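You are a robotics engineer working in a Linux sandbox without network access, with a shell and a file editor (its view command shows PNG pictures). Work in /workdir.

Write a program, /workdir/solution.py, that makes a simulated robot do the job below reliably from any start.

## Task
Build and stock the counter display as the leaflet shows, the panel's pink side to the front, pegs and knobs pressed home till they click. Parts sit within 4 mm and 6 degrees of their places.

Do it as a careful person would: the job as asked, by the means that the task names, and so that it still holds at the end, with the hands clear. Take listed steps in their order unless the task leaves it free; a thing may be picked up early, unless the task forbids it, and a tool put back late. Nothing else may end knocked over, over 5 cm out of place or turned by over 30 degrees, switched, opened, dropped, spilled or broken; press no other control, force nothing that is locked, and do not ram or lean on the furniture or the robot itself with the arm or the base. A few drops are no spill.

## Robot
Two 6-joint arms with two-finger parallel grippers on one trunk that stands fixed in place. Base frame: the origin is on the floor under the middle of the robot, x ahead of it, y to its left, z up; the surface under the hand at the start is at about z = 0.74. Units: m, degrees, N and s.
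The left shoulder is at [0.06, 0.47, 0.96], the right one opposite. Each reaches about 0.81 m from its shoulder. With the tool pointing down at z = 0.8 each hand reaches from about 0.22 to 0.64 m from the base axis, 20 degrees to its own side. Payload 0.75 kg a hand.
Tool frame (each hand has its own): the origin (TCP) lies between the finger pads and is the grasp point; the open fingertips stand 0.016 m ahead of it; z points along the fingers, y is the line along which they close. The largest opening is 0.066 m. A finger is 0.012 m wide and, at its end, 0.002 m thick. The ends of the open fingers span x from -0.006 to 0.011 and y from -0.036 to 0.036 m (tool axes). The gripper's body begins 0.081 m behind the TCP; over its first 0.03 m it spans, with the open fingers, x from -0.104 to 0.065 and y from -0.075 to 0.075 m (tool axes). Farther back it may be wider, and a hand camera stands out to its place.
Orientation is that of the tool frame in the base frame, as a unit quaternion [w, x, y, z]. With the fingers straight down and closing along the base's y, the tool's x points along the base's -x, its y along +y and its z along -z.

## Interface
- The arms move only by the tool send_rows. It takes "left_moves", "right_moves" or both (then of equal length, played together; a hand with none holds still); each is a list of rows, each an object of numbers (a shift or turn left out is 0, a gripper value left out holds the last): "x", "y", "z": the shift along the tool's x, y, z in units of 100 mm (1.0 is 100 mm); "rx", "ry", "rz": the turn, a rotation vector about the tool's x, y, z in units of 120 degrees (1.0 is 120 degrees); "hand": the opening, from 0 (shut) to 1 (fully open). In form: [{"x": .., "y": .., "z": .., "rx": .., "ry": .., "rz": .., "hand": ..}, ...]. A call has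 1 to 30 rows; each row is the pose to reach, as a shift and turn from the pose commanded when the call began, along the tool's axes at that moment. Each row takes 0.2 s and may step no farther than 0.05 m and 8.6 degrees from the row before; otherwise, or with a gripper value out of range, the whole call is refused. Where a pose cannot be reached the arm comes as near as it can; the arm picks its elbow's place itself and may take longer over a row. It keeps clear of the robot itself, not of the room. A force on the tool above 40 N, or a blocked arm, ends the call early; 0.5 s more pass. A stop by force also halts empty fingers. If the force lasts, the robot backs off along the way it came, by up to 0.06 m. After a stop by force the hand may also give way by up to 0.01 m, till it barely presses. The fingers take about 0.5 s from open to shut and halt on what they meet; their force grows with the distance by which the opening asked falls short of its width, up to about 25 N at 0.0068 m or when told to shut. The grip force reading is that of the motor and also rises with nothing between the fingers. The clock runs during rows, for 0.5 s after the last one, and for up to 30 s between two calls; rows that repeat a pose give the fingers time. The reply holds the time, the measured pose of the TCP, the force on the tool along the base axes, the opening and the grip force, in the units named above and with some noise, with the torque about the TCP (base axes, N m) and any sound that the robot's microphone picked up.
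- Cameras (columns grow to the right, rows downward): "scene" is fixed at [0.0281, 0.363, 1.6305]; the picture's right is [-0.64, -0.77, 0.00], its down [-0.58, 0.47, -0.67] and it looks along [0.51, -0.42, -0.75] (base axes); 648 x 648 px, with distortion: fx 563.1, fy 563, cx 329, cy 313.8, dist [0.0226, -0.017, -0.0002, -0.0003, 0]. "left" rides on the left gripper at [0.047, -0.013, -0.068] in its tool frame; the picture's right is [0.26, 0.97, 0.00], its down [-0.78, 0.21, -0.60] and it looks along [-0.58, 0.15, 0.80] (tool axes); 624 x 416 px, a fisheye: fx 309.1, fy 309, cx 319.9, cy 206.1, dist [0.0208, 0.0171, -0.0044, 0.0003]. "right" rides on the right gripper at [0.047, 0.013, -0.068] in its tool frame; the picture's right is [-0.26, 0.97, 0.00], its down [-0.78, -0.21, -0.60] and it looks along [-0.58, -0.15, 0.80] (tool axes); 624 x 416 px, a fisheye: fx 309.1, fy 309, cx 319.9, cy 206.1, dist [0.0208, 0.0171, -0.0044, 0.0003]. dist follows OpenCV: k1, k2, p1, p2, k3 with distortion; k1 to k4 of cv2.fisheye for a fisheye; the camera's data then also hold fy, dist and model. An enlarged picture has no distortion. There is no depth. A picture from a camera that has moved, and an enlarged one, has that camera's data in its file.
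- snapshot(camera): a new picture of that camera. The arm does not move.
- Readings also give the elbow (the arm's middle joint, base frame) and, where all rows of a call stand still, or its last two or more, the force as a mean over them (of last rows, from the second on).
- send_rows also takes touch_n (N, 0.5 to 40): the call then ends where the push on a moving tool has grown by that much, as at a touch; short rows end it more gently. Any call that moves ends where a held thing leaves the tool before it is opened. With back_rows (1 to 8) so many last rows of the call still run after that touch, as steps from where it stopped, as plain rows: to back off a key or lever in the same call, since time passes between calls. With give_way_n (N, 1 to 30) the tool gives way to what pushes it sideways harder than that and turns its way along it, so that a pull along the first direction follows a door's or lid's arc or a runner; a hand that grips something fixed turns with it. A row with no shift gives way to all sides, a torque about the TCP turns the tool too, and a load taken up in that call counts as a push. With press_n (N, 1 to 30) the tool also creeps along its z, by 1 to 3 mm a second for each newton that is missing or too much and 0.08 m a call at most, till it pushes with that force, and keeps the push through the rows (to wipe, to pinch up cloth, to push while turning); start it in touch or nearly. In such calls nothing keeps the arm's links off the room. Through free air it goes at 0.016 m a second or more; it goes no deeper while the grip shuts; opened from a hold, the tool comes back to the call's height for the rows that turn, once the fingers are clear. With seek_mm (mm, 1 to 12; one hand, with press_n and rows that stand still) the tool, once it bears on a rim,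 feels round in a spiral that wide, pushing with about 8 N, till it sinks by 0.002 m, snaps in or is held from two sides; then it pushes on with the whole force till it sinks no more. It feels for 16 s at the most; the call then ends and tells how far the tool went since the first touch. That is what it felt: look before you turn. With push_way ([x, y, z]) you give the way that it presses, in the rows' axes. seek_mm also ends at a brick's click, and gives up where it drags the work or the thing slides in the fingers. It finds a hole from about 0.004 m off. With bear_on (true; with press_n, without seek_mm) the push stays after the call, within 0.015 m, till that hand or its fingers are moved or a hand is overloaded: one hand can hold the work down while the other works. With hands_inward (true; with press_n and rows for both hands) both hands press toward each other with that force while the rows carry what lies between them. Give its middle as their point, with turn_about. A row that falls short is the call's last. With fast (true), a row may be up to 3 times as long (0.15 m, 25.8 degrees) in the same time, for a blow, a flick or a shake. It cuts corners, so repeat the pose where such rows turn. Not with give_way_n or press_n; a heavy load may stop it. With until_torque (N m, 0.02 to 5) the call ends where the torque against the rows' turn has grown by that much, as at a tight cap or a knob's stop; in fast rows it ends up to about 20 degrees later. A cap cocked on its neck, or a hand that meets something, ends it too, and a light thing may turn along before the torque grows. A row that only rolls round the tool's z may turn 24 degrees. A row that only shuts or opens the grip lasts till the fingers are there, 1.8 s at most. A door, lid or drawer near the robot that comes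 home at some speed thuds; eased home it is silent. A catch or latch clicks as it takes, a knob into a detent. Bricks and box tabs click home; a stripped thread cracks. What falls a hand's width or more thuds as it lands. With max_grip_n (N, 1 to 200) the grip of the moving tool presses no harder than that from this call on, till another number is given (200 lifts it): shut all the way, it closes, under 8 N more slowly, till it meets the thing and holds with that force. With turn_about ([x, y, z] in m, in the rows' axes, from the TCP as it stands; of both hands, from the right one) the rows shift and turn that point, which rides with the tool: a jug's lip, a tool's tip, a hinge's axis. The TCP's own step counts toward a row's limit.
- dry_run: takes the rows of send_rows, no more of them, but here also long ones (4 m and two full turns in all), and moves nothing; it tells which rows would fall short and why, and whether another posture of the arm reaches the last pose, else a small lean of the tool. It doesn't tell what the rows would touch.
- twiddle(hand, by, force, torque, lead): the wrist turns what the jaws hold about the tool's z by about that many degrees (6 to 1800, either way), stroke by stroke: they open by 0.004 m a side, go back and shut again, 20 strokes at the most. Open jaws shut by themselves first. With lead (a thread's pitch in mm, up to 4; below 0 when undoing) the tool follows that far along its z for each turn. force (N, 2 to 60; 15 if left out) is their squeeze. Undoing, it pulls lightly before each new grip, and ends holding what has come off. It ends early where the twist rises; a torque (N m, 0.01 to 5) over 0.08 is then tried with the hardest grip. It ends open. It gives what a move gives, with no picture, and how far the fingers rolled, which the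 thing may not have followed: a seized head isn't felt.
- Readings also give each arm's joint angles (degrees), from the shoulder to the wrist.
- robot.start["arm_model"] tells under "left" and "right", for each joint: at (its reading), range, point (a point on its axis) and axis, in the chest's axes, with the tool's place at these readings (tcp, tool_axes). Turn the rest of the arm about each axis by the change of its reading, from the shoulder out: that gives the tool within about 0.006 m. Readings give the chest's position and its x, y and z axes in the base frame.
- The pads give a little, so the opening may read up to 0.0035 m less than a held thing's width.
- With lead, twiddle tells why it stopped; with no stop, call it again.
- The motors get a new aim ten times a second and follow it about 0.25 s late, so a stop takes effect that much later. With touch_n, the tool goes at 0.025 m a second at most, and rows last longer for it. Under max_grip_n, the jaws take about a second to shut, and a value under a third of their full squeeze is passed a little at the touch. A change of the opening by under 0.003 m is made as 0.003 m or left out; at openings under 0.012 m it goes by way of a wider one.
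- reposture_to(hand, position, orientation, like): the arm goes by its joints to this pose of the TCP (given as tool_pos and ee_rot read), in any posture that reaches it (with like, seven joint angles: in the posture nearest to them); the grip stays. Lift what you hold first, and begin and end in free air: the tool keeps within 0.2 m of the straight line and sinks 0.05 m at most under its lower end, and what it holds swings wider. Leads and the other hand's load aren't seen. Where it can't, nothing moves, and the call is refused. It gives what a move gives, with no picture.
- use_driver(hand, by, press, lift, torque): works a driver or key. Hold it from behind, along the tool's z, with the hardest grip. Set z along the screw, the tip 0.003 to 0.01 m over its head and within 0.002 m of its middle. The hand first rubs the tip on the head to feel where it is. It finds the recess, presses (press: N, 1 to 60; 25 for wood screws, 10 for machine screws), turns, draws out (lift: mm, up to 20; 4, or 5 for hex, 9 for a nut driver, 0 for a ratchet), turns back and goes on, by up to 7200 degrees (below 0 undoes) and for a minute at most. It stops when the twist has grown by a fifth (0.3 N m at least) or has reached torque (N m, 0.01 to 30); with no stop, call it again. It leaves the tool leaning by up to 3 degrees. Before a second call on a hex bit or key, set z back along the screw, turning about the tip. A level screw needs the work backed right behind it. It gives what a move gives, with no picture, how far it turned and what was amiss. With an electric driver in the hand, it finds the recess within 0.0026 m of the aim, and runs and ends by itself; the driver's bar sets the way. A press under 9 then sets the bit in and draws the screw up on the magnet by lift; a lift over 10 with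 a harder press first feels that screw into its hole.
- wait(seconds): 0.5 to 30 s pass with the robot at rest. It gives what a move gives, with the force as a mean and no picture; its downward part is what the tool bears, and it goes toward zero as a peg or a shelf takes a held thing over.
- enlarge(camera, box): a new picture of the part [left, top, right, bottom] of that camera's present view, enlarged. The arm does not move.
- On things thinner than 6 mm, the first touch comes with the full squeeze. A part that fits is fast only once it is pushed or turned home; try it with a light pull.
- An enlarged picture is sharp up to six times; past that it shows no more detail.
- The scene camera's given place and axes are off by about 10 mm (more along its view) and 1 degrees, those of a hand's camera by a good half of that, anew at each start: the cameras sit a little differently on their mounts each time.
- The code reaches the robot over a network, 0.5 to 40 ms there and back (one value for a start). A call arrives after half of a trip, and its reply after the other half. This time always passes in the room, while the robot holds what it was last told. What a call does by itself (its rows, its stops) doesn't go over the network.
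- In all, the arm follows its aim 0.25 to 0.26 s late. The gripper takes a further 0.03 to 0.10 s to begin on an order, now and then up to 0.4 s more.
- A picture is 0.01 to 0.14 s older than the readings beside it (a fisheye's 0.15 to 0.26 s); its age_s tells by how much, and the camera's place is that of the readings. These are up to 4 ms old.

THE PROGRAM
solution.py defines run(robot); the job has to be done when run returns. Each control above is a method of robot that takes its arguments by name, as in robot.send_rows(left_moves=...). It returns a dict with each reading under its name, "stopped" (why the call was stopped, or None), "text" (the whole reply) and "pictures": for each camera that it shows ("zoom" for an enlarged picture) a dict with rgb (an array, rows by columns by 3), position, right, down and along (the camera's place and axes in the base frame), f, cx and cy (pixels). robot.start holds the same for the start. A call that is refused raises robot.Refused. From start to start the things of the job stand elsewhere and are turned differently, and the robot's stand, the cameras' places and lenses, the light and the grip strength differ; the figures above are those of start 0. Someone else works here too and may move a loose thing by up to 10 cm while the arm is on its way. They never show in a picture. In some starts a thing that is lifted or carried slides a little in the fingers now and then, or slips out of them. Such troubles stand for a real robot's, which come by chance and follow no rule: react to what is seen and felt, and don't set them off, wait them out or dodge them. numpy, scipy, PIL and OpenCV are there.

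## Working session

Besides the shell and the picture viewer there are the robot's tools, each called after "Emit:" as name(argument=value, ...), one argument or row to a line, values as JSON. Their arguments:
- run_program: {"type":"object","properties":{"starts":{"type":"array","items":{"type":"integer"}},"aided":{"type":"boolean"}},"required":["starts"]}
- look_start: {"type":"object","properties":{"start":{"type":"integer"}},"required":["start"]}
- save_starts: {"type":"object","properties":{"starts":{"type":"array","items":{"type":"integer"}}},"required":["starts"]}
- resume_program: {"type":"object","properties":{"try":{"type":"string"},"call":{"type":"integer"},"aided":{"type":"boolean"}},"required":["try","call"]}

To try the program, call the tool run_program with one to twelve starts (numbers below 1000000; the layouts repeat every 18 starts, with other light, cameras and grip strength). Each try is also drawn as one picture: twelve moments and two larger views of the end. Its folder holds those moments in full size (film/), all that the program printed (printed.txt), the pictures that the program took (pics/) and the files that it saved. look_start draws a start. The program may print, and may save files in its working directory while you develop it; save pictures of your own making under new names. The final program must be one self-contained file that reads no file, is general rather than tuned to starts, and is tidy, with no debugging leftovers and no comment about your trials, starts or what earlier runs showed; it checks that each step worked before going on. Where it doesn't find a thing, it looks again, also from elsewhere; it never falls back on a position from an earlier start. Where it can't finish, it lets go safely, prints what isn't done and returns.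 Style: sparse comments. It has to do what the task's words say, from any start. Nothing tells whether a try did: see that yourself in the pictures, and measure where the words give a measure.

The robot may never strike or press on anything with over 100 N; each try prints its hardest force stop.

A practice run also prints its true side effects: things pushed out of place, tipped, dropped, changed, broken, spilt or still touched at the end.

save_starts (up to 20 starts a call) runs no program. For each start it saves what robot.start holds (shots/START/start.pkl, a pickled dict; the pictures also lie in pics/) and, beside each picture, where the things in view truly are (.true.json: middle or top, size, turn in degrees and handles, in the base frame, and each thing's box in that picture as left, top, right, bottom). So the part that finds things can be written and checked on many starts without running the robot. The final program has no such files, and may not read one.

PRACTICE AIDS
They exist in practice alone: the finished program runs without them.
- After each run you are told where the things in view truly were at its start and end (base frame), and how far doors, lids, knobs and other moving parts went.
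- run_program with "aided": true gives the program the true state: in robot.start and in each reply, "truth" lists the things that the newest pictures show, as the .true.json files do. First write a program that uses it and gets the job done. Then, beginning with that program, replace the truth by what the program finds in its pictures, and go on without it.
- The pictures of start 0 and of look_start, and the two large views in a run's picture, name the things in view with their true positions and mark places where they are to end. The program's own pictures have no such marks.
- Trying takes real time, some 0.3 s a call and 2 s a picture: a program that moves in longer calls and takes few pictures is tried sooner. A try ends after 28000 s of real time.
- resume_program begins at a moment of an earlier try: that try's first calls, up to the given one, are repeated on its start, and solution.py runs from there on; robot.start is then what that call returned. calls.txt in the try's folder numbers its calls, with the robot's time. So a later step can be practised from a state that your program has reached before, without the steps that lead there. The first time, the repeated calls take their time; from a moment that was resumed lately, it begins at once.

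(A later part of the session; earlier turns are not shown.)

```bash
cd /workdir; cat src/09_handling.py src/11_mating.py
```

```text
# ---------------------------------------------------------------- handling

TIP = np.array([0.0037, 0, 0.016])  # the middle between the fingertips, in the tool frame
STAND_OFF = 0.045


def pinches(points, closings, ways):
    """Tool poses with the fingertips at the points, closing along the given lines and pointing the given ways."""
    poses = frame(points, ways, closings)
    return np.concatenate([poses, poses @ turn(np.pi * Z)]) @ pose(-TIP)


def leaning(azimuths, tilts):
    return heading(azimuths) * np.sin(tilts)[:, None] - Z * np.cos(tilts)[:, None]


def backed(poses, distance):
    return poses @ pose(-distance * Z)


class Lost(Trouble):
    """A part is not where it was thought to be."""

    def __init__(self, body):
        super().__init__(f"the {body.name} is not where it was")
        self.body = body


class Handler(Finder):
    """Takes parts up and sets them down."""

    def fitness(self, arm, stations, width, skip, bonus, most=150):
        """Rates sets of tool poses by their reach and room; -inf where any pose of a set is no good."""
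        q, slack = arm.solve(stations)
        smooth = (abs(np.diff(q, axis=1)).max((1, 2), initial=0) < 1.2)
        comfort = 2 * np.minimum(slack.min(1), 0.3) - 12 * np.maximum(33 * DEG - q[..., 2].min(1), 0)
        score = np.where((slack.min(1) > 0.02) & smooth, bonus + comfort, -np.inf)
        rated = np.full(len(score), -np.inf)
        order = np.argsort(-score)[:np.isfinite(score).sum()]
        for some in np.array_split(order, np.arange(most, len(order), most))[:8]:
            if len(some):
                room = self.clearance(arm, q[some].reshape(-1, 6), width, None, skip, True).reshape(len(some), -1).min(1)
                rated[some] = np.where(room > 0.0015, score[some] - 0.004 / np.clip(room, 1e-4, 0.02), -np.inf)
            if np.isfinite(rated).sum() > most / 3:
                break
        return rated

    def pick_stations(self, body, grasps, lift):
        tools = body.pose @ grasps
        return np.stack([backed(tools, STAND_OFF), backed(tools, STAND_OFF / 2), tools, shifted(tools, lift)], -3)

    def place_stations(self, tools, hover):
        return np.stack([shifted(tools, hover), tools, backed(tools, STAND_OFF / 2), backed(tools, STAND_OFF)], -3)

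    def choose(self, body, grasps, bonus, opening, lift, targets=None, hover=None, held=None):
        """The arm and grasp (with its number) that suit both where a part is and one of the poses it may be given."""
        best, held = (-np.inf, None, None, None), grasps if held is None else held
        for arm in (arm for arm in self.arms if not arm.load):
            score, hand = bonus, arm.hand_beads(opening)[::3]
            for poses, beads, room in ((held, arm.palm, 0.005), (backed(grasps, STAND_OFF), hand, 0.012)):
                gaps = body.shape.distance(apply(poses, beads[:, :3])) - beads[:, 3]
                score = np.where(gaps.min(1) > room, score, -np.inf)
            if targets is not None:
                stations = self.place_stations(targets[:, None] @ held, hover)
                q, slack = arm.solve(self.pick_stations(body, grasps, lift))
                swing = abs(arm.solve(stations[:, :, 0])[0] - q[:, -1])[..., 3:].sum(-1)
                score = self.fitness(arm, stations.reshape(-1, *stations.shape[2:]), opening, [body],
                                     (np.where(slack.min(1) > 0.02, score, -np.inf) - 0.06 * swing).ravel(), 400)
                score = score.reshape(len(targets), -1).max(0)
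            score = self.fitness(arm, self.pick_stations(body, grasps, lift), opening, [body], score)
            best = max(best, (score.max(), arm, grasps[score.argmax()], score.argmax()), key=lambda choice: choice[0])
        if best[1] is None:
            raise Trouble(f"no way to hold the {body.name}")
        print("GRASP", body.name, best[1].side, fmt(apply(best[2], TIP) / MM), "z", fmt(best[2][:3, 2], 2), "x", fmt(best[2][:3, 0], 2), round(best[0], 2))
        return best[1:]

    def make_way(self, arm, goal):
        """Parks the other arm if it stands near where this one is going."""
        other = self.other(arm)
        mine = arm.beads(np.linspace(arm.joints, arm.solve(goal)[0], 4)[1:])[0].reshape(-1, 3)
        if cdist(mine, other.beads(other.joints)[0]).min() < 0.14:
            self.park(other)

    def sight(self, camera, body, point=(0, 0, 0), radius=None, others=(), least=0.5):
        """Looks at a point of a body. Returns whether the body is there."""
        target = apply(body.pose, point)
        shot = self.shoot(camera, None if radius is None else target, radius)
        found = self.study(shot, body, least)
        for other in others:
            self.study(shot, other, least)
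        return found is not None and found[0] >= least

    def approach(self, arm, body, grasp, opening, doubt, radius=None, tolerance=1 * MM):
        """Brings the open fingers round a part, having looked at it from close by."""
        arm.opening = opening
        self.make_way(arm, body.pose @ grasp)
        self.travel(arm, backed(body.pose @ grasp, STAND_OFF), hand=opening)
        body.loosen(doubt)
        if not self.sight(arm.camera, body, apply(grasp, TIP), radius):
            raise Lost(body)
        self.line(arm, backed(body.pose @ grasp, 0.022))
        self.settle(arm, backed(body.pose @ grasp, 0.022), TIP, 1.5 * tolerance, 1.5 * DEG, 3, arm.tool.pose[:3, 2])
        if not self.sight(arm.camera, body, apply(grasp, TIP), radius):
            raise Lost(body)
        self.line(arm, body.pose @ grasp, 0.008)
        self.settle(arm, body.pose @ grasp, TIP, tolerance, 1.0 * DEG, 5)

    def clasp(self, arm, body, grasp, thickness, more=0.003, play=2.0):
        """Shuts the fingers on a part, which then rides with the tool."""
        self.send(arm, [arm.rest(arm.joints) + arm.give(arm.joints, -Z)], 0)
        if not thickness - 0.0042 < arm.width < thickness + more or arm.width < 0.0004:
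            self.release(arm)
            raise Trouble(f"the fingers missed the {body.name}")
        body.attach(arm.tool)
        body.local = shifted(body.local, -apply(body.local @ grasp, TIP)[1] * Y)
        body.loosen(variances(np.array([0.5, 0.3, 0.5]) * play, play), arm.tool.pose @ pose(TIP))
        arm.load, arm.held_width = body, min(arm.width, thickness)

    def check_hold(self, arm):
        if arm.width < arm.held_width - 0.0035 or arm.width < 0.0003:
            part, arm.load = arm.load, None
            part.attach(None)
            raise Lost(part)

    def release(self, arm, doubt=variances(1.0, 1.0), opening=None):
        """Opens the fingers and draws them straight back."""
        body, arm.load = arm.load, None
        if body:
            body.attach(None)
            body.loosen(doubt)
        self.grip(arm, opening or arm.opening)
        self.line(arm, backed(arm.tool.pose, STAND_OFF))

    def best_target(self, arm, targets, hover, bonus=0.0):
        """Of the poses that the load may be given, the one that suits the arm best."""
        stations = self.place_stations(targets @ inv(arm.load.local), hover)
        score = self.fitness(arm, stations, min(arm.opening, arm.width + 0.016), [arm.load], bonus)
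        if np.isinf(score.max()):
            raise Trouble(f"no way to set the {arm.load.name} down")
        return targets[score.argmax()]

    def lift(self, arm, height):
        """Raises the load straight up, or leaves it where it is if it sticks."""
        start, name = arm.tool.pose, arm.load.name
        risen = self.line(arm, shifted(start, height * Z), 0.008)
        self.check_hold(arm)
        if not risen or (arm.tool.pose - start)[2, 3] < height - 0.014:
            self.line(arm, start, 0.006)
            self.release(arm)
            raise Trouble(f"the {name} did not come up")

    def set_down(self, arm, target):
        """Lowers the load to a pose on a surface and lets go."""
        goal = target @ inv(arm.load.local)
        self.make_way(arm, goal)
        self.travel(arm, shifted(goal, 0.04 * Z))
        self.line(arm, shifted(goal, 0.004 * Z))
        self.line(arm, shifted(goal, -0.001 * Z), 0.003, -1.5 * Z)
        self.release(arm, level(1.5, 0, 0.3, 0.5) if arm.load in self.tubs else variances(2, 5))

# ---------------------------------------------------------------- putting one part into another

class Fit:
    """How a part goes home, in mm: its pose there and the way in, both in the first host's frame; the travel
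    from the first touch to home, and how much of it shows that the part has entered; the part's leading points."""

    def __init__(self, part, hosts, seat, way, depth, bite, *points):
        self.part, self.hosts, self.way = part, hosts, way
        self.seat = pose(seat[:3, 3] * MM, seat[:3, :3])
        self.depth, self.bite, self.points = depth * MM, bite * MM, np.array(points) * MM
        self.spare = 0.0  # how far short of home the part may be let go, to slide the rest by itself

    def frame(self):
        return self.hosts[0].pose

    @property
    def forward(self):
        return self.frame()[:3, :3] @ self.way

    @property
    def home(self):
        return self.frame() @ self.seat

    def place(self, gap):
        """The part's pose in the room, `gap` short of the first touch."""
        return shifted(self.home, -(self.depth + gap) * self.forward)

    def tool(self, gap):
        return self.place(gap) @ inv(self.part.local)

    def span(self, gap):
        """The pose at which the part is let go, and the shift from there to `gap` short of the first touch."""
        return self.place(self.spare - self.depth)[None], (self.spare - self.depth - gap) * self.forward

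    def mouths(self):
        return apply(self.place(0), self.points)

    def gaps(self):
        return (self.mouths() - apply(self.part.pose, self.points)) @ self.forward

    def aside(self):
        return apply(self.part.pose, self.points) - self.mouths() + np.outer(self.gaps(), self.forward)

    def short(self):
        """How far the part still is from home."""
        return self.gaps().max() + self.depth


class Grooves(Fit):
    """A fit between two posts, in the axes of the base, from the middle between the posts' tops."""

    def frame(self):
        first, second, base = (host.pose for host in self.hosts)
        along = second[:3, 3] - first[:3, 3]
        return frame((first + second)[:3, 3] / 2, base[:3, 2], np.cross(base[:3, 2], along))


class Fitter(Dragger):
    """Guides a held part home under the eyes of both hands."""

    def holder(self, part):
        return next((arm for arm in self.arms if arm.load is part), None)

    def shake(self, arm, shift, twist):
        """Allows for the load having moved in the fingers."""
        self.check_hold(arm)
        arm.load.loosen(variances(np.array([1, 0.3, 1]) * shift, np.array([0.6, 1, 0.4]) * twist), arm.tool.pose @ pose(TIP))

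    def spot(self, shot, body, doubts, about=None):
        """Fits a body to a shot, with more doubt each time that it isn't there."""
        before = self.belief.save()
        for doubt in doubts:
            body.loosen(doubt, about)
            found = self.study(shot, body, 0.55)
            if found is None or found[0] >= 0.55:
                return found is not None
            self.belief.restore(before)
        return False

    def find_in_hand(self, arm, shots):
        """Measures how the load sits in the fingers, in which it may have slid or swung."""
        part, tool, before = arm.load, arm.tool.pose, self.belief.save()
        down = -Z + tool[2, 1] * tool[:3, 1]
        best = (0.0, before)
        for slid, shift, twist in [(0, 1.5, 2), (0, 4, 10)] + [(slid, 5, 6) for slid in np.arange(0.01, 0.06, 0.01)]:
            part.local = inv(tool) @ shifted(part.pose, slid * down)
            if part.shape.distance(apply(inv(part.local), TIP[None] - 0.008 * Z))[0] < 0.012:
                self.shake(arm, shift, twist)
                good, share = self.review(part, shots, 0.45)
                if share > 0.5 and good * share > 1.04 * best[0]:
                    best = (good * share, self.belief.save())
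            self.belief.restore(before)
        self.belief.restore(best[1])
        return best[0] > 0

    def regard(self, arm, fit):
        """Finds the hosts and the load again in whole pictures. Returns whether the load was seen."""
        shot = self.shoot(self.other(arm).camera)
        if not self.spot(shot, self.base, (level(3, 1), level(20, 6))):
            raise Lost(self.base)
        for host in fit.hosts:
            host is self.base or self.study(shot, host)
        seen = self.find_in_hand(arm, [shot, self.shoot(arm.camera)])
        self.report(fit, "regarded")
        return seen

    def present(self, arm, fit, gap, rate, near=0.12, far=0.22):
        """Holds the load before its place, and brings the other hand's camera to where it sees both."""
        other = self.other(arm)
        self.best_target(arm, *fit.span(gap))
        self.make_way(arm, fit.tool(gap))
        self.travel(arm, fit.tool(gap))
        self.check_hold(arm)
        arm.way_out = fit.tool(gap)
        end = fit.tool(fit.spare - fit.depth)
        ahead = arm.solve(np.array([fit.tool(0), end, backed(end, STAND_OFF)]))[0]
        points = np.vstack([fit.mouths(), apply(fit.part.pose, fit.points)])
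        for _ in range(2):
            self.travel(other, self.vantage(other, points, rate, near, far, ahead=ahead))
            if self.regard(arm, fit):
                return
            rate = functools.partial(lambda old, ways: old(ways) + RNG.normal(size=len(ways)), rate)
        raise Trouble(f"the {fit.part.name} is not to be seen in the hand")

    def compare(self, arm, fit, radius=0.03, both=False):
        """Measures the load against its hosts in enlarged pictures of its leading points."""
        cameras = [self.other(arm).camera] + [arm.camera] * both
        for camera, point in itertools.product(cameras, fit.points):
            gap = np.clip(fit.gaps().mean(), 0, 0.04)
            shot = self.shoot(camera, apply(fit.place(gap / 2), point), radius + gap / 2)
            seen = [self.study(shot, body, 0.45) for body in (*fit.hosts, fit.part)]
            if camera is cameras[0] and any(found and found[0] < 0.3 for found in seen):
                if not self.regard(arm, fit):
                    raise Trouble(f"the {fit.part.name} is not to be seen in the hand")
                break
        self.report(fit, "seen")

    def report(self, fit, words):
        print("  >", words, fit.part.name, "aside", fmt(fit.aside() / MM), "gaps", fmt(fit.gaps() / MM), "sd", fmt(np.sqrt(np.diag(fit.part.doubt(fit.hosts[0], fit.points[0]))) / MM, 2), "tilt", fmt(offset(fit.place(0), fit.part.pose)[3:] / DEG))

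    def enter(self, arm, fit, tolerance, both):
        """Leads the load into the mouth of its place, and tries again where it lands on the rim."""
        for attempt in range(10):
            if fit.gaps().min() < 0.008:
                self.line(arm, shifted(arm.tool.pose, (fit.gaps().min() - 0.012) * fit.forward), 0.008)
            elif fit.gaps().min() > 0.016:
                self.line(arm, fit.tool(0.013), 0.008)
            self.ease(arm, fit.tool(0.006))
            self.shake(arm, 0.2, 0.3)
            self.compare(arm, fit, both=both)
            if norm(fit.aside()).max() > 0.008 or fit.gaps().min() < 0.001:
                continue
            for gap in (0.0035, 0.002, 0.003, 0.002):
                self.ease(arm, fit.tool(gap))
                self.report(fit, "eased")
                if norm(fit.aside()).max() < tolerance:
                    break
            self.ease(arm, fit.tool(-min(fit.bite + 0.003, fit.depth)), 0.0015, learn=0)
            self.report(fit, "pecked")
            self.shake(arm, 0.7, 0.7)
            self.compare(arm, fit)
            if fit.gaps().max() < -fit.bite and norm(fit.aside()).max() < 0.004:
                return
        raise Trouble(f"the {fit.part.name} does not go in")

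    def drive(self, arm, fit, forces, close=1.0 * MM):
        """Slides an entered load home, and pushes harder each time that it stays short."""
        while fit.short() > fit.spare + 0.03:
            before = fit.short()
            self.line(arm, fit.tool(max(before - 0.045, fit.spare + 0.02) - fit.depth), 0.006)
            self.shake(arm, 0.7, 0.7)
            self.compare(arm, fit, 0.06)
            if fit.short() > before - 0.005:
                break
        spares = np.arange(0, fit.spare + 1e-6, 0.002)
        joints = arm.solve(np.array([fit.tool(spare - fit.depth) for spare in spares]))[0]
        spare = spares[np.argmax(np.r_[self.clearance(arm, joints[:-1], 0.02, alone=True) > 0.005, True])] if fit.spare else 0
        for force in forces:
            self.ease(arm, fit.tool(spare - fit.depth - 0.001), 0.003, force * fit.forward, 0)
            self.report(fit, "pushed")
            self.shake(arm, 0.7, 0.7)
            self.compare(arm, fit, 0.05)
            if fit.short() < spare + close:
                return
        raise Trouble(f"the {fit.part.name} does not go home")

    def seated(self, fit, doubt, arms, leeway=2.5 * MM):
        """Whether one of the hands' cameras sees a part at its place; if so, it is noted there."""
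        for arm in arms:
            fit.part.put(fit.home, doubt, self.base)
            fit.part.loosen(variances(2 * Z, 0), pose(fit.part.position, alignment(Z, fit.forward)))
            shot = self.shoot(arm.camera, fit.part.position, max(0.045, 1.3 * fit.part.shape.radius()))
            seen = [self.study(shot, body) for body in (*fit.hosts, fit.part)][-1]
            print("  > left", fit.part.name, seen, twist(offset(fit.home, fit.part.pose)))
            if seen and seen[0] > 0.55 and abs(fit.short()) < leeway:
                fit.part.put(fit.home, doubt, self.base)
                return True
        return False

    def leave(self, arm, fit, doubt, opening=None):
        """Lets go of a part at its place, and checks that it stays there."""
        arm.way_out = None
        self.relax(arm)
        self.release(arm, opening=opening)
        if not self.seated(fit, doubt, [self.other(arm), arm]):
            raise Lost(fit.part)
```

```bash
cd /workdir; cat src/02_parts.py src/05_arm.py
```

```text
# ---------------------------------------------------------------- the parts (mm)

BASE_HEIGHT, SOCKET_U, SOCKET_V = 34.0, 142.0, 48.0
WELLS, WELL_V, WELL_DEPTH = (-75.0, 0.0, 75.0), -40.0, 12.0
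POST_HEIGHT, TENON_X, TENON_LENGTH = 185.0, 4.0, 26.0
PANEL_HEIGHT, HEADER_HEIGHT = 132.0, 50.0
HOLES, HOLE_DROP = (-96.0, -32.0, 32.0, 96.0), 16.5
CARD_HOLE = 14.5
KNOB_FLAT = 12.5


def ball(radius, z, angle):
    return [(round(radius * np.sin(a), 3), z - radius * np.cos(a)) for a in np.arange(0, angle + 1, 18) * DEG]


def base_shape():
    """x runs along the base, y to its rear; the origin is the middle of its top."""
    shape = Shape("white", 2.0).box((-165, 165), (-75, 75), (-BASE_HEIGHT, 0))
    for u in (-SOCKET_U, SOCKET_U):
        for a, b in ((X, Y), (Y, -X), (-X, -Y), (-Y, X)):
            middle = np.array([u, SOCKET_V, 0]) + 8.2 * a
            shape.edge(middle - 8.0 * b, middle + 8.0 * b, Z, -a)
    for u in WELLS:
        shape.hole((u, WELL_V, 0), Z, 22.2)
    return shape


def post_shape():
    """x is the way the groove opens; the origin is the foot of the dowel."""
    foot = -POST_HEIGHT
    shape = Shape("wood", 1.5).box((-8, 8), (-11, 11), (foot, 0))
    for s in (-1, 1):
        shape.block([(x, s * y, z) for x in (8, 15.9) for y, z in ((11, 0), (4.6, 0), (3, -3.7), (3, foot), (11, foot))])
    shape.block([(TENON_X + a * half, b * half, foot - drop) for a, b in grid((-1, 1), (-1, 1))
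                 for half, drop in ((8, 0), (8, TENON_LENGTH - 3), (6.5, TENON_LENGTH))])
    return shape.joined().lathe((2.8, 0), (2.8, 8), (1.55, 10), sharp=(2,))


def panel_shape():
    """x runs along the panel, y to its rear; the origin is the middle of its top edge."""
    shape = Shape("pink", 1.5).box((-136.5, 136.5), (-2.5, 2.5), (-PANEL_HEIGHT, 0))
    for u in HOLES:
        shape.hole((u, -2.5, -HOLE_DROP), -Y, 3.3)
    return shape


def header_shape():
    return Shape("white", 2.0).box((-136.5, 136.5), (-2.5, 2.5), (-HEADER_HEIGHT, 0))


def peg_shape():
    """z runs towards the stub; the origin is the face of the collar that meets the panel."""
    shape = Shape("steel", 0.7).lathe((9.5, -3), (9.5, 0), sharp=(0, 1)).lathe((4.75, -43), (4.75, -3))
    return shape.lathe((3.8, 0), (3.8, 4.5)).lathe(*ball(5.8, -46.5, 126))


def card_shape(colour):
    """y runs to the card's back; the origin is the middle of its hole."""
    shape = Shape(colour, 1.0).box((-24, 24), (-1, 1), (CARD_HOLE - 82, CARD_HOLE))
    shape.box((-28, 28), (-5, 5), (CARD_HOLE - 72, CARD_HOLE - 42), edges=False).joined()
    return shape.hole((0, -1, 0), -Y, 7.5).hole((0, 1, 0), Y, 7.5)


def knob_shape():
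    """Nearly a ball; the origin is its middle, and the hole opens towards -z."""
    return Shape("pink", 1.5, 0.8).lathe(*ball(13.2, 0, 180))


def tub_shape(colour):
    """The origin is the middle of the lid's top."""
    shape = Shape(colour, 1.0).lathe((21, -9), (21, 0), sharp=(0, 1))
    shape.solids.append(Solid([(z * Z + 20 * s) * MM for z in (-42, -9) for s in ring_of(Z, 12)]))
    return shape


def rack_shape(half_length, half_width, height):
    """A block that is screwed down by a tab at each end."""
    shape = Shape("wood").box((-half_length, half_length), (-half_width, half_width), (0, height), False)
    return shape.box((-half_length - 24, half_length + 24), (-11, 11), (0, 6), False)


def fingers_shape(width):
    """The fingers' outline as the hand's own camera sees it, in the tool frame."""
    shape = Shape("finger", 0.8)
    corners = np.array([(13.5, 12.0, -8), (8.7, 1.5, 16), (8.7, 0, 16), (-1.1, -0.15, 15.65), (-11.8, 2.8, -14)])
    front, back, inner, outer = (1, 0, 0.35), (-1, 0, 0.33), (0, -1, -0.08), (0, 1, 0.3)
    for side in (-1, 1):
        flip = np.array([1, side, 1])
        line = (corners + Y * width / MM / 2) * flip
        for i, (first, second) in enumerate(((front, outer), (front, Z), (inner, Z), (inner, back))):
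            shape.edge(line[i], line[i + 1], flip * first, flip * second)
    return shape


def finger_beads():
    """Spheres that fill one finger, whose tip's inner face lies at y = 0."""
    beads = []
    for z in (15, 12, 8.5, 4, -1.5, -8, -16, -26, -38, -50, -64):
        left, right = np.interp(z, (-64, -52, -14, 16), (-22, -29, -11.8, -1.1)), np.interp(z, (-64, -52, -35, 16), (22, 33, 21, 8.7))
        inner, outer = 0.094 * (16 - z), np.interp(z, (-64, -40, -8, 16), (28, 24, 12, 1.5))
        radius = (outer - inner) / 2
        count = int((right - left) / max(1.6 * radius, 3.5)) + 1
        beads += [(x, inner + radius, z, radius) for x in np.linspace(left + radius, right - radius, count)]
    return np.array(beads) * MM


def palm_beads(side):
    """Spheres that fill the gripper's body, both cameras and the wrist."""
    beads = [(x, y, -84, 15) for x in (-8, 5) for y in np.linspace(-64, 64, 9)]
    beads += [(x, 0, -110, 27) for x in (-18, 0)] + [(-52, 0, -122, 17), (26, 0, -94, 14)]
    beads += [(x, y, z, 15) for x, z in ((-72, -123), (-78, -108), (-93, -115), (-94, -105)) for y in (-10, 10)]
    beads += [(55, -15 * side, -77, 13), (38, -10 * side, -84, 9), (0, 0, -150, 40), (0, 0, -195, 36)]
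    return np.array(beads) * MM

# ---------------------------------------------------------------- an arm

UPPER, FOREARM, HAND = np.array([0.05955, 0, 0.3]), 0.3, 0.2
LIMITS = np.array([[-170, -100, 12, -165, 10, -170], [170, 68, 170, 165, 122, 170]]) * DEG
SAG = np.array([0, 1.44, 0.7, 5, 3.2, 5]) * DEG
FRICTION = np.array([0.13, 0.47, 0.35, 0.15, 0.2, 0.18]) * DEG
LOAD_FRICTION = np.array([0, 0.66, 0.1, 0, 0, 0]) * DEG
STIFFNESS = np.array([200, 200, 400, 56, 88, 56])
WANDER = variances(0.5, 0.12)
OPENING = 0.066
FINGER = finger_beads()


def leeway(q):
    """How far joints are from their limits, and from folding the gripper against the forearm."""
    folded = np.maximum(103 * DEG - q[..., 4], 100 * DEG - abs(q[..., 5]))
    return np.minimum(np.minimum(q - LIMITS[0], LIMITS[1] - q).min(-1), folded)


class Arm:
    """Kinematics and their errors. Joint angles are the motors' own unless they are called true."""

    def __init__(self, belief, side, start):
        self.belief, self.side, self.sign = belief, side, 1 if side == "left" else -1
        self.mirror = np.array([self.sign, 1, 1, self.sign, 1, self.sign])
        self.shoulder = np.add(start["arm_model"][side]["point"][1], start["chest position"])
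        self.slot = belief.enrol(self, 15)
        self.errors = np.zeros(15)  # each joint's offset, its give under weight, and the shoulder's shift
        belief.reset(self.slot, np.diag(np.r_[np.array([0.9, 0.4, 0.4, 3, 1.5, 3, 0, 0.3, 0.5, 4, 4, 4]) * DEG,
                                              [5 * MM] * 3] ** 2))
        self.palm = palm_beads(self.sign)
        self.load, self.held_width, self.opening, self.way_out = None, 0.0, OPENING, None
        self.read(start)
        self.command = self.flange(self.joints)
        self.drift, self.stick = np.zeros(6), np.zeros(6)  # what is learnt of the joints' sag and friction
        self.calls = np.inf  # since the commanded pose was last known for sure
        self.tool, self.camera = Body(belief, side + " tool"), Body(belief, side)
        self.tool.put(self.pose, WANDER, self)
        self.mount = inv(self.command) @ camera_pose(start["pictures"][side])
        self.camera.put(self.tool.pose @ self.mount, variances(np.array([3.2, 3.2, 6.5]), 0.35), self.tool)

    def read(self, reply):
        w, x, y, z = reply[self.side + "_ee_rot"]
        reading = pose(reply[self.side + "_tool_pos"], Rotation.from_quat([x, y, z, w]).as_matrix())
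        angles = np.delete(reply[self.side + "_joint angles"], 2) * DEG * self.mirror
        reading[:3, :3] = between(reading, self.flange(angles), [0.4])[0, :3, :3]
        self.joints = self.refine(angles, reading)
        self.width = reply[self.side + "_grip_width"]
        self.force = np.array(reply.get(self.side + "_mean force", reply[self.side + "_wrist_force"]))

    def refine(self, joints, reading):
        """The joints near the given ones that lead to a pose that was read."""
        for _ in range(2):
            now = self.flange(joints)
            miss = np.r_[(reading - now)[:3, 3], rotvec(reading[:3, :3] @ now[:3, :3].T)]
            slope = self.jacobian(joints)
            joints = joints + np.linalg.solve(slope.T @ slope + 1e-5 * np.eye(6), slope.T @ miss)
        return joints

    def chain(self, q):
        """The points and directions of the six axes, and the tool's pose."""
        r1 = spin(2, -q[..., 0])
        r2 = r1 @ spin(1, q[..., 1])
        r3 = r2 @ spin(1, q[..., 2])
        r5 = r3 @ spin(2, -q[..., 3]) @ spin(1, q[..., 4])
        elbow = self.shoulder + r2 @ UPPER
        wrist = elbow + FOREARM * r3[..., 2]
        shoulder = np.broadcast_to(self.shoulder, elbow.shape)
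        points = np.stack([shoulder, shoulder, elbow, wrist, wrist, wrist], -2)
        axes = np.stack([-r1[..., 2], r1[..., 1], r1[..., 1], -r3[..., 2], r5[..., 1], -r5[..., 2]], -2)
        return points, axes, pose(wrist + HAND * r5[..., 2], r5 @ spin(2, -q[..., 5]))

    def flange(self, q):
        return self.chain(q)[2]

    def jacobian(self, q, point=None):
        points, axes, tool = self.chain(q)
        return np.vstack([np.cross(axes, (tool[:3, 3] if point is None else point) - points).T, axes.T])

    def weight(self, q):
        """The torque of the arm's own weight about each joint, in a measure of its own."""
        points, axes, tool = self.chain(q)
        masses = (points[..., 2, :], 1.0, 2), (points[..., 3, :], 0.7, 5), (apply(tool, (-0.012, 0, -0.12)), 1.0, 6)
        return sum(mass * (np.arange(6) < n) * (axes * np.cross(at[..., None, :] - points, -Z)).sum(-1)
                   for at, mass, n in masses)

    def true(self, q):
        return q + self.errors[:6] + self.errors[6:12] * self.weight(q)

    @property
    def pose(self):
        return shifted(self.flange(self.true(self.joints)), self.errors[12:])

    def slope(self):
        rows = np.zeros((6, len(self.belief.cov)))
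        turns = self.jacobian(self.true(self.joints), -self.errors[12:])
        rows[:, self.slot] = np.hstack([turns, turns * self.weight(self.joints), np.eye(6, 3)])
        return rows

    def correct(self, step):
        self.errors = self.errors + step

    def wander(self, since):
        """Lets the part of the tool's error that no joint explains change with the way gone."""
        keep = np.exp(-abs(self.joints - since).sum() / 1.2)
        self.belief.rewrite(self.tool.slot, keep * np.eye(len(self.belief.cov))[self.tool.slot])
        self.tool.local = nudge(keep * offset(np.eye(4), self.tool.local))
        self.tool.loosen((1 - keep ** 2) * WANDER)

    def tool_at(self, q):
        return shifted(self.flange(self.true(q)), self.errors[12:]) @ self.tool.local

    def solve(self, goal):
        """The joints that bring the tool to its true poses, and the slack (reachable if positive)."""
        goal = goal @ inv(self.tool.local)
        way = goal[..., :3, 3] - HAND * goal[..., :3, 2] - self.shoulder - self.errors[12:]
        upper, crank, span = norm(UPPER), np.arctan2(UPPER[0], UPPER[2]), norm(way)
        bend = np.arccos(np.clip((span ** 2 - upper ** 2 - FOREARM ** 2) / (2 * upper * FOREARM), -1, 1))
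        q1, q3 = -bearing(way), bend + crank
        q2 = np.arctan2(norm(way[..., :2]), way[..., 2]) - crank \
            - np.arctan2(FOREARM * np.sin(bend), upper + FOREARM * np.cos(bend))
        r = spin(1, -q2 - q3) @ spin(2, q1) @ goal[..., :3, :3]
        true = np.stack([q1, q2, q3, -bearing(r[..., :2, 2]), np.arccos(np.clip(r[..., 2, 2], -1, 1)),
                         -np.arctan2(r[..., 2, 1], -r[..., 2, 0])], -1)
        q = 2 * true - self.true(true)
        return q, np.minimum(leeway(q), (upper + FOREARM - 0.002 - span) / 0.06)

    def play(self, q):
        return FRICTION + self.stick + LOAD_FRICTION * abs(self.weight(q))

    def rest(self, q):
        """The command under which the joints stay at q without leaning on their friction."""
        return q - SAG * self.weight(q) + self.drift

    def give(self, q, force):
        """What the command has to add for the tool to push with a force, and a torque if one follows it."""
        return self.jacobian(q)[:len(force)].T @ force / STIFFNESS

    def hand_beads(self, width):
        finger = FINGER + [0, width / 2, 0, 0]
        return np.vstack([finger, finger * [1, -1, 1, 1], self.palm])

    def beads(self, q, width=None, load=None):
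        """Centres and radii of spheres that fill the arm and, if given, spheres that ride on the tool."""
        points, _, tool = self.chain(self.true(q))
        hand = self.hand_beads(self.width if width is None else width)
        hand = hand if load is None else np.vstack([hand, load])
        shoulder, elbow, wrist = (points[..., k:k + 1, :] for k in (1, 2, 3))
        links = [shoulder + np.linspace(0, 1, 5)[:, None] * (elbow - shoulder),
                 elbow + np.linspace(0.12, 0.9, 8)[:, None] * (wrist - elbow)]
        centres = np.concatenate(links + [apply(tool @ self.tool.local, hand[:, :3])], -2)
        return centres + self.errors[12:], np.r_[0.07, 0.06, 0.06, 0.065, 0.05, [0.038] * 8, hand[:, 3]]

    def load_beads(self):
        if self.load:
            return np.column_stack([apply(self.load.local, self.load.beads[:, :3]), self.load.beads[:, 3]])
```

```bash
cd /workdir; cat src/06_motion.py dev/harness.py dev/dry.py dev/t4.py
```

```text
# ---------------------------------------------------------------- moving

EFFORT = np.array([0.55, 0.5, 0.4, 0.2, 0.22, 0.14])  # metres of way that a radian of each joint counts for
HARDLY = np.array([0.02, 0.03, 0.04, 0.2, 0.08, 0.2]) * DEG
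MARGIN = 0.022
PLATFORM_X, PLATFORM_Z = 0.185, 0.84


def eased(length):
    """Shares of a way that is `length` full steps long, slow at both ends."""
    steps = np.r_[0.5, np.ones(max(0, int(np.ceil(length - 1.45)))), 0.6, 0.27, 0.1]
    return np.cumsum(steps) / steps.sum()


def strides(poses, step, turn_step):
    """The length of each move between poses, in steps of the given sizes."""
    turns = norm(rotvec(np.swapaxes(poses[:-1, :3, :3], 1, 2) @ poses[1:, :3, :3]))
    return np.maximum(norm(np.diff(poses[:, :3, 3], axis=0)) / step, turns / turn_step)


class Mover:
    """Drives the arms and keeps them off what is known of the room."""

    def __init__(self, robot):
        self.robot = robot
        self.belief = Belief()
        self.left, self.right = self.arms = [Arm(self.belief, side, robot.start) for side in ("left", "right")]
        self.things, self.fixtures = [], []
        self.heard = ""

    def other(self, arm):
        return self.right if arm is self.left else self.left

    # ------------------------------------------------------------ clearance

    def obstacles(self, skip=()):
        return [(body.shape, body.pose) for body in self.things + self.fixtures if body.known and body not in skip]

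    def gaps(self, centres, radii, skip=(), arm=None, most=0.05, floor=TABLE):
        """For each set of spheres, its smallest gap to the room and to the given arm."""
        points = centres.reshape(-1, 3)
        sizes = np.broadcast_to(radii, centres.shape[:-1]).ravel()
        x, y, z = points.T
        gap = np.minimum(np.minimum(z - floor, np.maximum(x - PLATFORM_X, z - PLATFORM_Z)) - sizes, most)

        def within(low, high):
            near = np.flatnonzero((z < high[2] + sizes + most) & (z > low[2] - sizes - most))
            reach = (sizes[near] + most)[:, None]
            return near[((points[near] > low - reach) & (points[near] < high + reach)).all(1)]

        for shape, place in self.obstacles(skip):
            corners = apply(place, np.vstack([solid.corners for solid in shape.solids]))
            near = within(corners.min(0), corners.max(0))
            if len(near):
                gap[near] = np.minimum(gap[near], shape.distance(apply(inv(place), points[near])) - sizes[near])
        if arm:
            theirs, their_radii = arm.beads(arm.joints)
            for part in np.array_split(np.arange(len(theirs)), [5, 13]):
                reach = their_radii[part, None]
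                near = within((theirs[part] - reach).min(0), (theirs[part] + reach).max(0))
                if len(near):
                    apart = (cdist(points[near], theirs[part]) - their_radii[part]).min(1)
                    gap[near] = np.minimum(gap[near], apart - sizes[near] - 0.008)
        return gap.reshape(centres.shape[:-1]).min(-1)

    def clearance(self, arm, q, width=None, load=None, skip=(), alone=False):
        centres, radii = arm.beads(q, width, load)
        return self.gaps(centres, radii, [*skip, arm.load], None if alone else self.other(arm))

    def route(self, arm, goal, skip=()):
        """Corner points of a free way in joint space, if one is found."""
        ends = np.array([arm.joints, goal])
        load = arm.load_beads()
        room = self.clearance(arm, ends, None, load, skip)
        tools = arm.tool_at(ends)

        def reach(a, b):
            """How far the straight way from a to b is free."""
            q = np.linspace(a, b, int(norm((b - a) * EFFORT) / 0.012) + 2)
            gone = cdist(arm.tool_at(q)[:, :3, 3], tools[:, :3, 3])
            needed = np.minimum((room - 0.002 + 0.25 * gone).min(1), MARGIN)
            free = (leeway(q) > min(0, leeway(ends).min() - 0.01)) & (self.clearance(arm, q, None, load, skip) >= needed)
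            return b if free.all() else q[max(0, int(0.8 * (free.argmin() - 1)))]

        def grow(tree, towards):
            nearest = tree[norm((np.array([way[-1] for way in tree]) - towards) * EFFORT).argmin()]
            tree.append(nearest + [reach(nearest[-1], towards)])
            return tree[-1]

        def length(way):
            return norm(np.diff(way, axis=0) * EFFORT).sum() + 0.05 * len(way)

        if reach(ends[0], goal) is goal:
            return [goal]
        trees, found = [[[ends[0]]], [[ends[1]]]], []
        for k in range(500):
            up, back, inward = RNG.uniform(0, (0.25, 0.1, 0.1)) * RNG.uniform(0.2, 1)
            tool = tools[k % 2]
            aside = shifted(tool, up * Z - back * tool[:3, 2] + inward * unit((arm.shoulder - tool[:3, 3]) * [1, 1, 0]))
            drawn = ends[0] + RNG.uniform(0, 1, 6) * (ends[1] - ends[0]) + RNG.normal(size=6) * 0.3 - (0, 0.3, 0.1, 0, 0, 0)
            first = grow(trees[k % 2], arm.solve(aside)[0] if k < 8 or k % 6 < 2 else drawn)
            second = grow(trees[1 - k % 2], first[-1])
            if second[-1] is first[-1]:
                found.append((first + second[-2::-1])[::1 - 2 * (k % 2)])
            if found and k > 16:
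                break
        else:
            return None
        way = min(found, key=length)
        for _ in range(12 * len(way)):
            i, j = np.sort(RNG.choice(len(way) - 1, 2, replace=False)) if len(way) > 2 else (0, 0)
            a, b = (way[k] + share * (way[k + 1] - way[k]) for k, share in ((i, RNG.choice((0, 0, 0.5))), (j, RNG.choice((1, 1, 0.5)))))
            shorter = [corner for corner, _ in itertools.groupby(map(tuple, np.round(way[:i + 1] + [a, b] + way[j + 1:], 9)))]
            if length(shorter) < length(way) - 1e-6 and reach(a, b) is b:
                way = list(np.array(shorter))
        return way[1:]

    # ------------------------------------------------------------ commands

    def take(self, reply):
        for arm in self.arms:
            before = arm.joints
            arm.read(reply)
            arm.wander(before)
        self.heard += reply["text"]

    def send(self, arm, commands, hand=None, **options):
        """Plays joint commands as rows. Returns whether they all ran."""
        poses = [arm.command]
        for goal in arm.flange(np.array(commands)):
            n = int(strides(np.array([poses[-1], goal]), 0.049, 8.4 * DEG)[0]) + 1
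            poses += list(between(poses[-1], goal, np.arange(1, n + 1) / n))
        while len(poses) > 1:
            twists = np.array([offset(poses[0], goal) for goal in poses[1:31]])
            twists = twists[:np.argmax(np.r_[norm(twists[:, 3:]) > 160 * DEG, True])]
            rows = [dict(zip(("x", "y", "z", "rx", "ry", "rz"), map(float, np.r_[t[:3] * 10, t[3:] / (120 * DEG)])))
                    for t in twists]
            if hand is not None:
                rows[0]["hand"] = float(np.clip(hand / OPENING, 0, 1))
            reply = self.robot.send_rows(**{arm.side + "_moves": rows}, **options)
            self.take(reply)
            poses = poses[len(rows):]
            arm.command, arm.calls = poses[0], arm.calls + 1
            if reply["stopped"] or any(words in reply["text"] for words in ("stopped in row", "out of reach")):
                arm.command, arm.calls = arm.flange(arm.rest(arm.joints)), np.inf
                return False
        return True

    def follow(self, arm, path, force=None, hand=None, rest=False):
        """Leads the joints along a path, ahead of their sag and friction."""
        path = np.array(path)
        start, way = arm.joints, np.zeros(6)
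        commands = []
        forces = np.broadcast_to(np.zeros(3) if force is None else force, (len(path), np.shape(force)[-1] if np.ndim(force) else 3))
        for before, q, push in zip([start, *path], path, forces):
            way = np.where(abs(q - before) > 2e-5, np.sign(q - before), way)
            commands.append(arm.rest(q) + way * arm.play(q) + arm.give(q, push))
        done = self.send(arm, commands + commands[-1:] + [arm.rest(path[-1])] * rest, hand)
        if done and force is None:
            moved = abs(path[-1] - path[max(-len(path), -5)]) > 0.8 * DEG
            arm.drift = arm.drift + 0.4 * moved * np.clip(path[-1] - arm.joints, -0.6 * DEG, 0.6 * DEG)
        return done

    def resume(self, arm):
        """Makes the commanded pose known again."""
        goal = arm.flange(arm.rest(arm.joints) - arm.drift)
        x, y, z, w = Rotation.from_matrix(goal[:3, :3]).as_quat()
        try:
            self.take(self.robot.reposture_to(hand=arm.side, position=goal[:3, 3].tolist(), orientation=[w, x, y, z],
                                              like=np.insert(arm.joints * arm.mirror / DEG, 2, 0).tolist()))
        except self.robot.Refused:
            return
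        arm.command, arm.drift, arm.calls = goal, np.zeros(6), 0

    def travel(self, arm, goal, skip=(), pace=1.0, hand=None, way_made=True):
        """Goes round the obstacles to a pose or to joint angles."""
        if arm.calls > 15:
            self.resume(arm)
        if np.ndim(goal) == 2:
            goal, slack = arm.solve(goal)
            if slack < -0.03:
                raise Trouble(f"out of the {arm.side} arm's reach")
        way, path = self.route(arm, goal, skip), [arm.joints]
        if not way and not self.other(arm).load and way_made:
            self.park(self.other(arm), False)
            way = self.route(arm, goal, skip)
        if not way:
            raise Trouble(f"no free way for the {arm.side} arm")
        for corner in way:
            poses = arm.flange(np.linspace(path[-1], corner, 20))
            length = max(19 * strides(poses, 0.043, 7.5 * DEG).max(), abs(corner - path[-1]).max() / (9 * DEG))
            path += list(path[-1] + eased(length / pace)[:, None] * (corner - path[-1]))
        if not self.follow(arm, path[1:], hand=None if arm.load else hand, rest=True):
            raise Trouble(f"the {arm.side} arm was stopped on its way")

    def line(self, arm, goal, step=0.012, force=None):
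        """Moves the tool straight to a true pose, with a force behind it if one is given."""
        start = arm.tool.pose
        length = strides(np.array([start, goal]), step, min(step / 0.18, 7 * DEG))[0]
        path, slack = arm.solve(between(start, goal, eased(length)))
        if slack[-1] < -0.12:
            raise Trouble(f"out of the {arm.side} arm's reach")
        return self.follow(arm, path, force)

    def ease(self, arm, goal, step=0.003, force=np.zeros(3), learn=0.15):
        """A short, exact move. Joints that hardly have to turn keep their command; the others' misses are noted."""
        start, q = arm.joints, arm.solve(goal)[0]
        way = np.sign(q - start) * (abs(q - start) > HARDLY)
        held = arm.refine(start, arm.command)
        first, last = (np.where(way, arm.rest(k) + way * arm.play(k) + arm.give(k, force), held) for k in (start, q))
        shares = eased(norm((goal - arm.tool.pose)[:3, 3]) / step)
        done = self.send(arm, first + shares[1:, None] * (last - first))
        miss = learn * abs(way) * np.clip(q - arm.joints, -0.5 * DEG, 0.5 * DEG)
        arm.drift, arm.stick = arm.drift + miss, np.clip(arm.stick + way * miss, -0.7 * FRICTION, FRICTION)
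        return done

    def settle(self, arm, goal, point=(0, 0, 0), tolerance=0.6 * MM, lean=0.7 * DEG, tries=8, loose=None):
        """Corrects the tool till a point of it is where `goal` has it; along `loose` it matters less."""
        stretch = np.eye(3) - (0 if loose is None else 0.7 * np.outer(loose, loose))
        for _ in range(tries):
            q, now = arm.joints, arm.tool.pose
            miss, tilt = stretch @ (apply(goal, point) - apply(now, point)), rotvec(goal[:3, :3] @ now[:3, :3].T)
            if norm(miss) < tolerance and norm(tilt) < lean:
                return True
            slope = arm.jacobian(arm.true(q), apply(now, point) - arm.errors[12:])
            weight = 0.6 * tolerance / lean
            rows = np.vstack([stretch @ slope[:3], weight * slope[3:]])
            wish = np.r_[miss, weight * tilt * (norm(tilt) > 0.6 * lean)]
            step = np.linalg.solve(rows.T @ rows + np.diag([1e-5, 1e-3, 1e-5, 2e-3, 2e-3, 1e-4]), rows.T @ wish)
            step *= abs(step) * norm(rows.T) > 0.25 * tolerance
            held = arm.refine(q, arm.command) - arm.rest(q)
            edge = np.sign(step) * arm.play(q)
            held = np.where((edge - held) * step > 0, held + 0.85 * (edge - held), held)
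            if not self.send(arm, [arm.rest(q) + held + step] * 2):
                break
        return False

    def grip(self, arm, width, force=None):
        options = {} if force is None else {"max_grip_n": force}
        self.send(arm, [arm.refine(arm.joints, arm.command)], width, **options)

    def relax(self, arm):
        """Takes the push off the tool."""
        self.send(arm, [arm.rest(arm.joints)] * 2)

    def park(self, arm, way_made=True):
        self.travel(arm, aim((0.27, 0.45 * arm.sign, 1.07), 0, 5 * DEG), way_made=way_made)
from lib import *
import lib,os,traceback
from log import Logged
def fmt(v,k=1): return '['+' '.join('%.*f'%(k,x) for x in np.ravel(v))+']'
def twist(t): return fmt(t[:3]/MM)+fmt(t[3:]/DEG)
lib.fmt=fmt;lib.twist=twist
def dev(cls):
    class Dev(cls):
        quiet=False
        def identify(s,*a,**k):
            s.quiet=True
            try: return cls.identify(s,*a,**k)
            finally: s.quiet=False
        def send(s,arm,commands,hand=None,**o):
            import inspect
            q0,c0=arm.joints,arm.refine(arm.joints,arm.command);r=cls.send(s,arm,commands,hand,**o)
            with open('moves.pkl','ab') as f: pickle.dump((s.robot.n+s.robot.before,arm.side,[x.function for x in inspect.stack(0)[1:4]],q0,c0,np.array(commands),arm.joints,arm.weight(arm.joints),r,arm.load and arm.load.name,arm.drift,arm.stick),f)
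            return r
        def study(s,shot,body,least=.5):
            if s.quiet: return cls.study(s,shot,body,least)
            before=inv(shot.camera.pose)@body.pose;got=[];old=lib.match
            def spy(*a):
                r=old(*a);got.append(r);return r
            lib.match=spy
            try: r=cls.study(s,shot,body,least)
            finally: lib.match=old
            n=s.robot.n+s.robot.before;os.makedirs('ov',exist_ok=True)
            if not hasattr(shot,'im'): shot.im=(np.clip(shot.view.rgb,0,1)[...,::-1]**.8*255).astype(np.uint8).copy();shot.name='ov/%04d_%03d_%s.jpg'%(n,len(os.listdir('ov')),shot.camera.name[0])
            if got and got[0]:
                sg=got[0][5];k=shot.view.focal[0]/sg.view.focal[0]
                for u,g in zip((sg.pixels+.5)*k-.5,sg.good):
                    cv2.circle(shot.im,(int(round(u[0])),int(round(u[1]))),1,(0,255,0) if g>.4 else (0,0,255),-1)
                s.robot.note('   see',shot.name[3:-4],body.name,'%.2f %d'%r,twist(got[0][4]))
            else: s.robot.note('   see',shot.name[3:-4],body.name,'out of sight')
            cv2.imwrite(shot.name,shot.im,[cv2.IMWRITE_JPEG_QUALITY,92]);return r
    return Dev
def checkpoint(job,name):
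    r=job.robot;job.robot=None;c=job.__class__;job.__class__=Finder
    for k,v in job.lenses.items():
        v.rgb=v.hsv=v.likeness=v.colour=None
    with open(name+'.pkl','wb') as f: pickle.dump((job,r.n+r.before),f)
    job.robot=r;job.__class__=c;print('CHECKPOINT',name,r.n+r.before);r.note('CHECKPOINT',name,r.n+r.before)
def reshape(job):
    fresh={'base':base_shape,'panel':panel_shape,'header':header_shape,'post':post_shape,'peg':peg_shape,'knob':knob_shape}
    for b in job.things:
        kind=b.name.split()[-1]
        b.shape=fresh[kind]() if kind in fresh else (card_shape if kind=='card' else tub_shape)(b.name.split()[0]);b.beads=b.shape.beads()
    for a in job.arms:
        a.palm=palm_beads(a.sign)
        for k,v in (('stick',np.zeros(6)),('way_out',None),('opening',.04),('held_width',a.width)):
            if not hasattr(a,k): setattr(a,k,v)
    for b,n in zip(job.fixtures,('sheet rack','post rack','card rack','peg rack','knob rack')):
        if b.name=='rack': b.name=n
    if job.panel.parent is None and job.panel.position[0]>.7 and abs(job.panel.pose[0,2]+.03)>.03:
        h=job.header.pose;job.panel.put(standing(*apply(h,(0,.053,0))[:2],h[2,3]-.05,bearing(h[:3,0]))@turn(2*DEG*X)@pose(.132*Z),level(1,.3,.5,.5),job.header);job.panel.attach(None)
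    if hasattr(job,'prepare'): job.prepare()
def begin(robot,cls,resume=None):
    robot=Logged(robot);lib.print=robot.note;cls=dev(cls)
    if resume is None: return cls(robot)
    job,n=pickle.load(open('/workdir/runs/'+resume+'.pkl','rb'));job.__class__=cls;job.robot=robot;robot.before=n;robot.n=0
    reshape(job);return job
def where(job,bodies=None):
    print(' '.join('%s%s'%(b.name[:5],np.round(b.position,3).tolist()) for b in bodies or job.things).replace(', ',','))
def gather(job,arm,target,dirs,radii,bodies,out,near=.11,far=.2):
    for d in dirs:
        d=unit(d)
        try: job.watch(arm,[target],lambda ways:8*ways@d,near,far)
        except Trouble as e: print(e);continue
        for r in radii:
            p=job.picture(arm.camera,None if r is None else target,r)
            out.append((p,job.gains[arm.side],[inv(arm.camera.pose)@b.pose for b in bodies],arm.camera.pose))
    return out

def which(robot,names):
    """the checkpoint whose joints are those of this start"""
    def far(n):
        job=pickle.load(open('/workdir/runs/'+n+'.pkl','rb'))[0]
        return sum(abs(np.delete(robot.start[a.side+'_joint angles'],2)*DEG*a.mirror-a.joints).sum() for a in job.arms)
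    return min(names,key=far)
def steps(job,todo):
    for name,f,*a in todo:
        job.robot.note('STEP',name,'t=%s'%job.robot.last.get('t'))
        try: job.persist(f,*a)
        except Exception:
            job.robot.note(traceback.format_exc());print('FAILED',name,traceback.format_exc().splitlines()[-1]);return False
        checkpoint(job,name)
    return True
lib.TRIES=2
def peeking(w):
    def tr(name):
        p=w.robot.snapshot(camera='scene');return str([[v for k,v in t.items() if k in('centre','yaw','tilt','foot_top_z')] for t in p.get('truth',[]) if name in t['name']])
    w.__class__.peek=lambda s,name:tr(name)
from d9 import *
from harness import fmt,twist,reshape,where
import traceback,lib
def dry(cls):
    class Dry(cls):
        rows=0;calls=0;pics=0;worst=9
        def send(s,arm,commands,hand=None,**o):
            s.calls+=1;s.rows+=len(commands)
            if hand is not None: arm.width=hand if hand>0 else getattr(s,'_thick',.01)
            return True
        def follow(s,arm,path,*a,**k):
            cls.follow(s,arm,path,*a,**k);arm.drift*=0;arm.joints=np.array(path[-1]);arm.command=arm.flange(arm.rest(arm.joints));return True
        def ease(s,arm,goal,*a,**k): arm.joints=arm.solve(goal)[0];s.calls+=1;return True
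        def resume(s,arm): arm.calls=0
        def settle(s,arm,goal,*a,**k): arm.joints=arm.solve(goal)[0];return True
        def shoot(s,camera,target=None,radius=None): s.pics+=1;return Shot(None,camera,s.arms)
        def study(s,shot,body,least=.5): return .9,100
        def clasp(s,arm,body,grasp,thickness,*a,**k): s._thick=thickness;return cls.clasp(s,arm,body,grasp,thickness,*a,**k)
    return Dry
def dry_world(k,cls):
    w=world(k,dry(cls));reshape(w);lib.print=lambda *a,**k:None
    for a in w.arms: a.joints=a.solve(aim((0.27,0.45*a.sign,1.07),0,5*DEG))[0]
    return w
def cp(name,cls):
    job,n=pickle.load(open('/workdir/runs/'+name+'.pkl','rb'));job.__class__=dry(cls);reshape(job)
    lib.print=lambda *a,**k:print(*a) if str(a[0]).startswith(('GRASP','no ','the ')) else None
    return job
from dry import *
for k in (2,5,7,8,10,16):
    w=cp('042_start%d/post2'%k,Builder);w.draw_out=lambda *a:None;w.lift=lambda *a:None
    t0=time.time()
    try: w.slide_sheet(w.panel,0,132);w.slide_sheet(w.header,132,50);print('ok',time.time()-t0)
    except Trouble as e: print(e)
```

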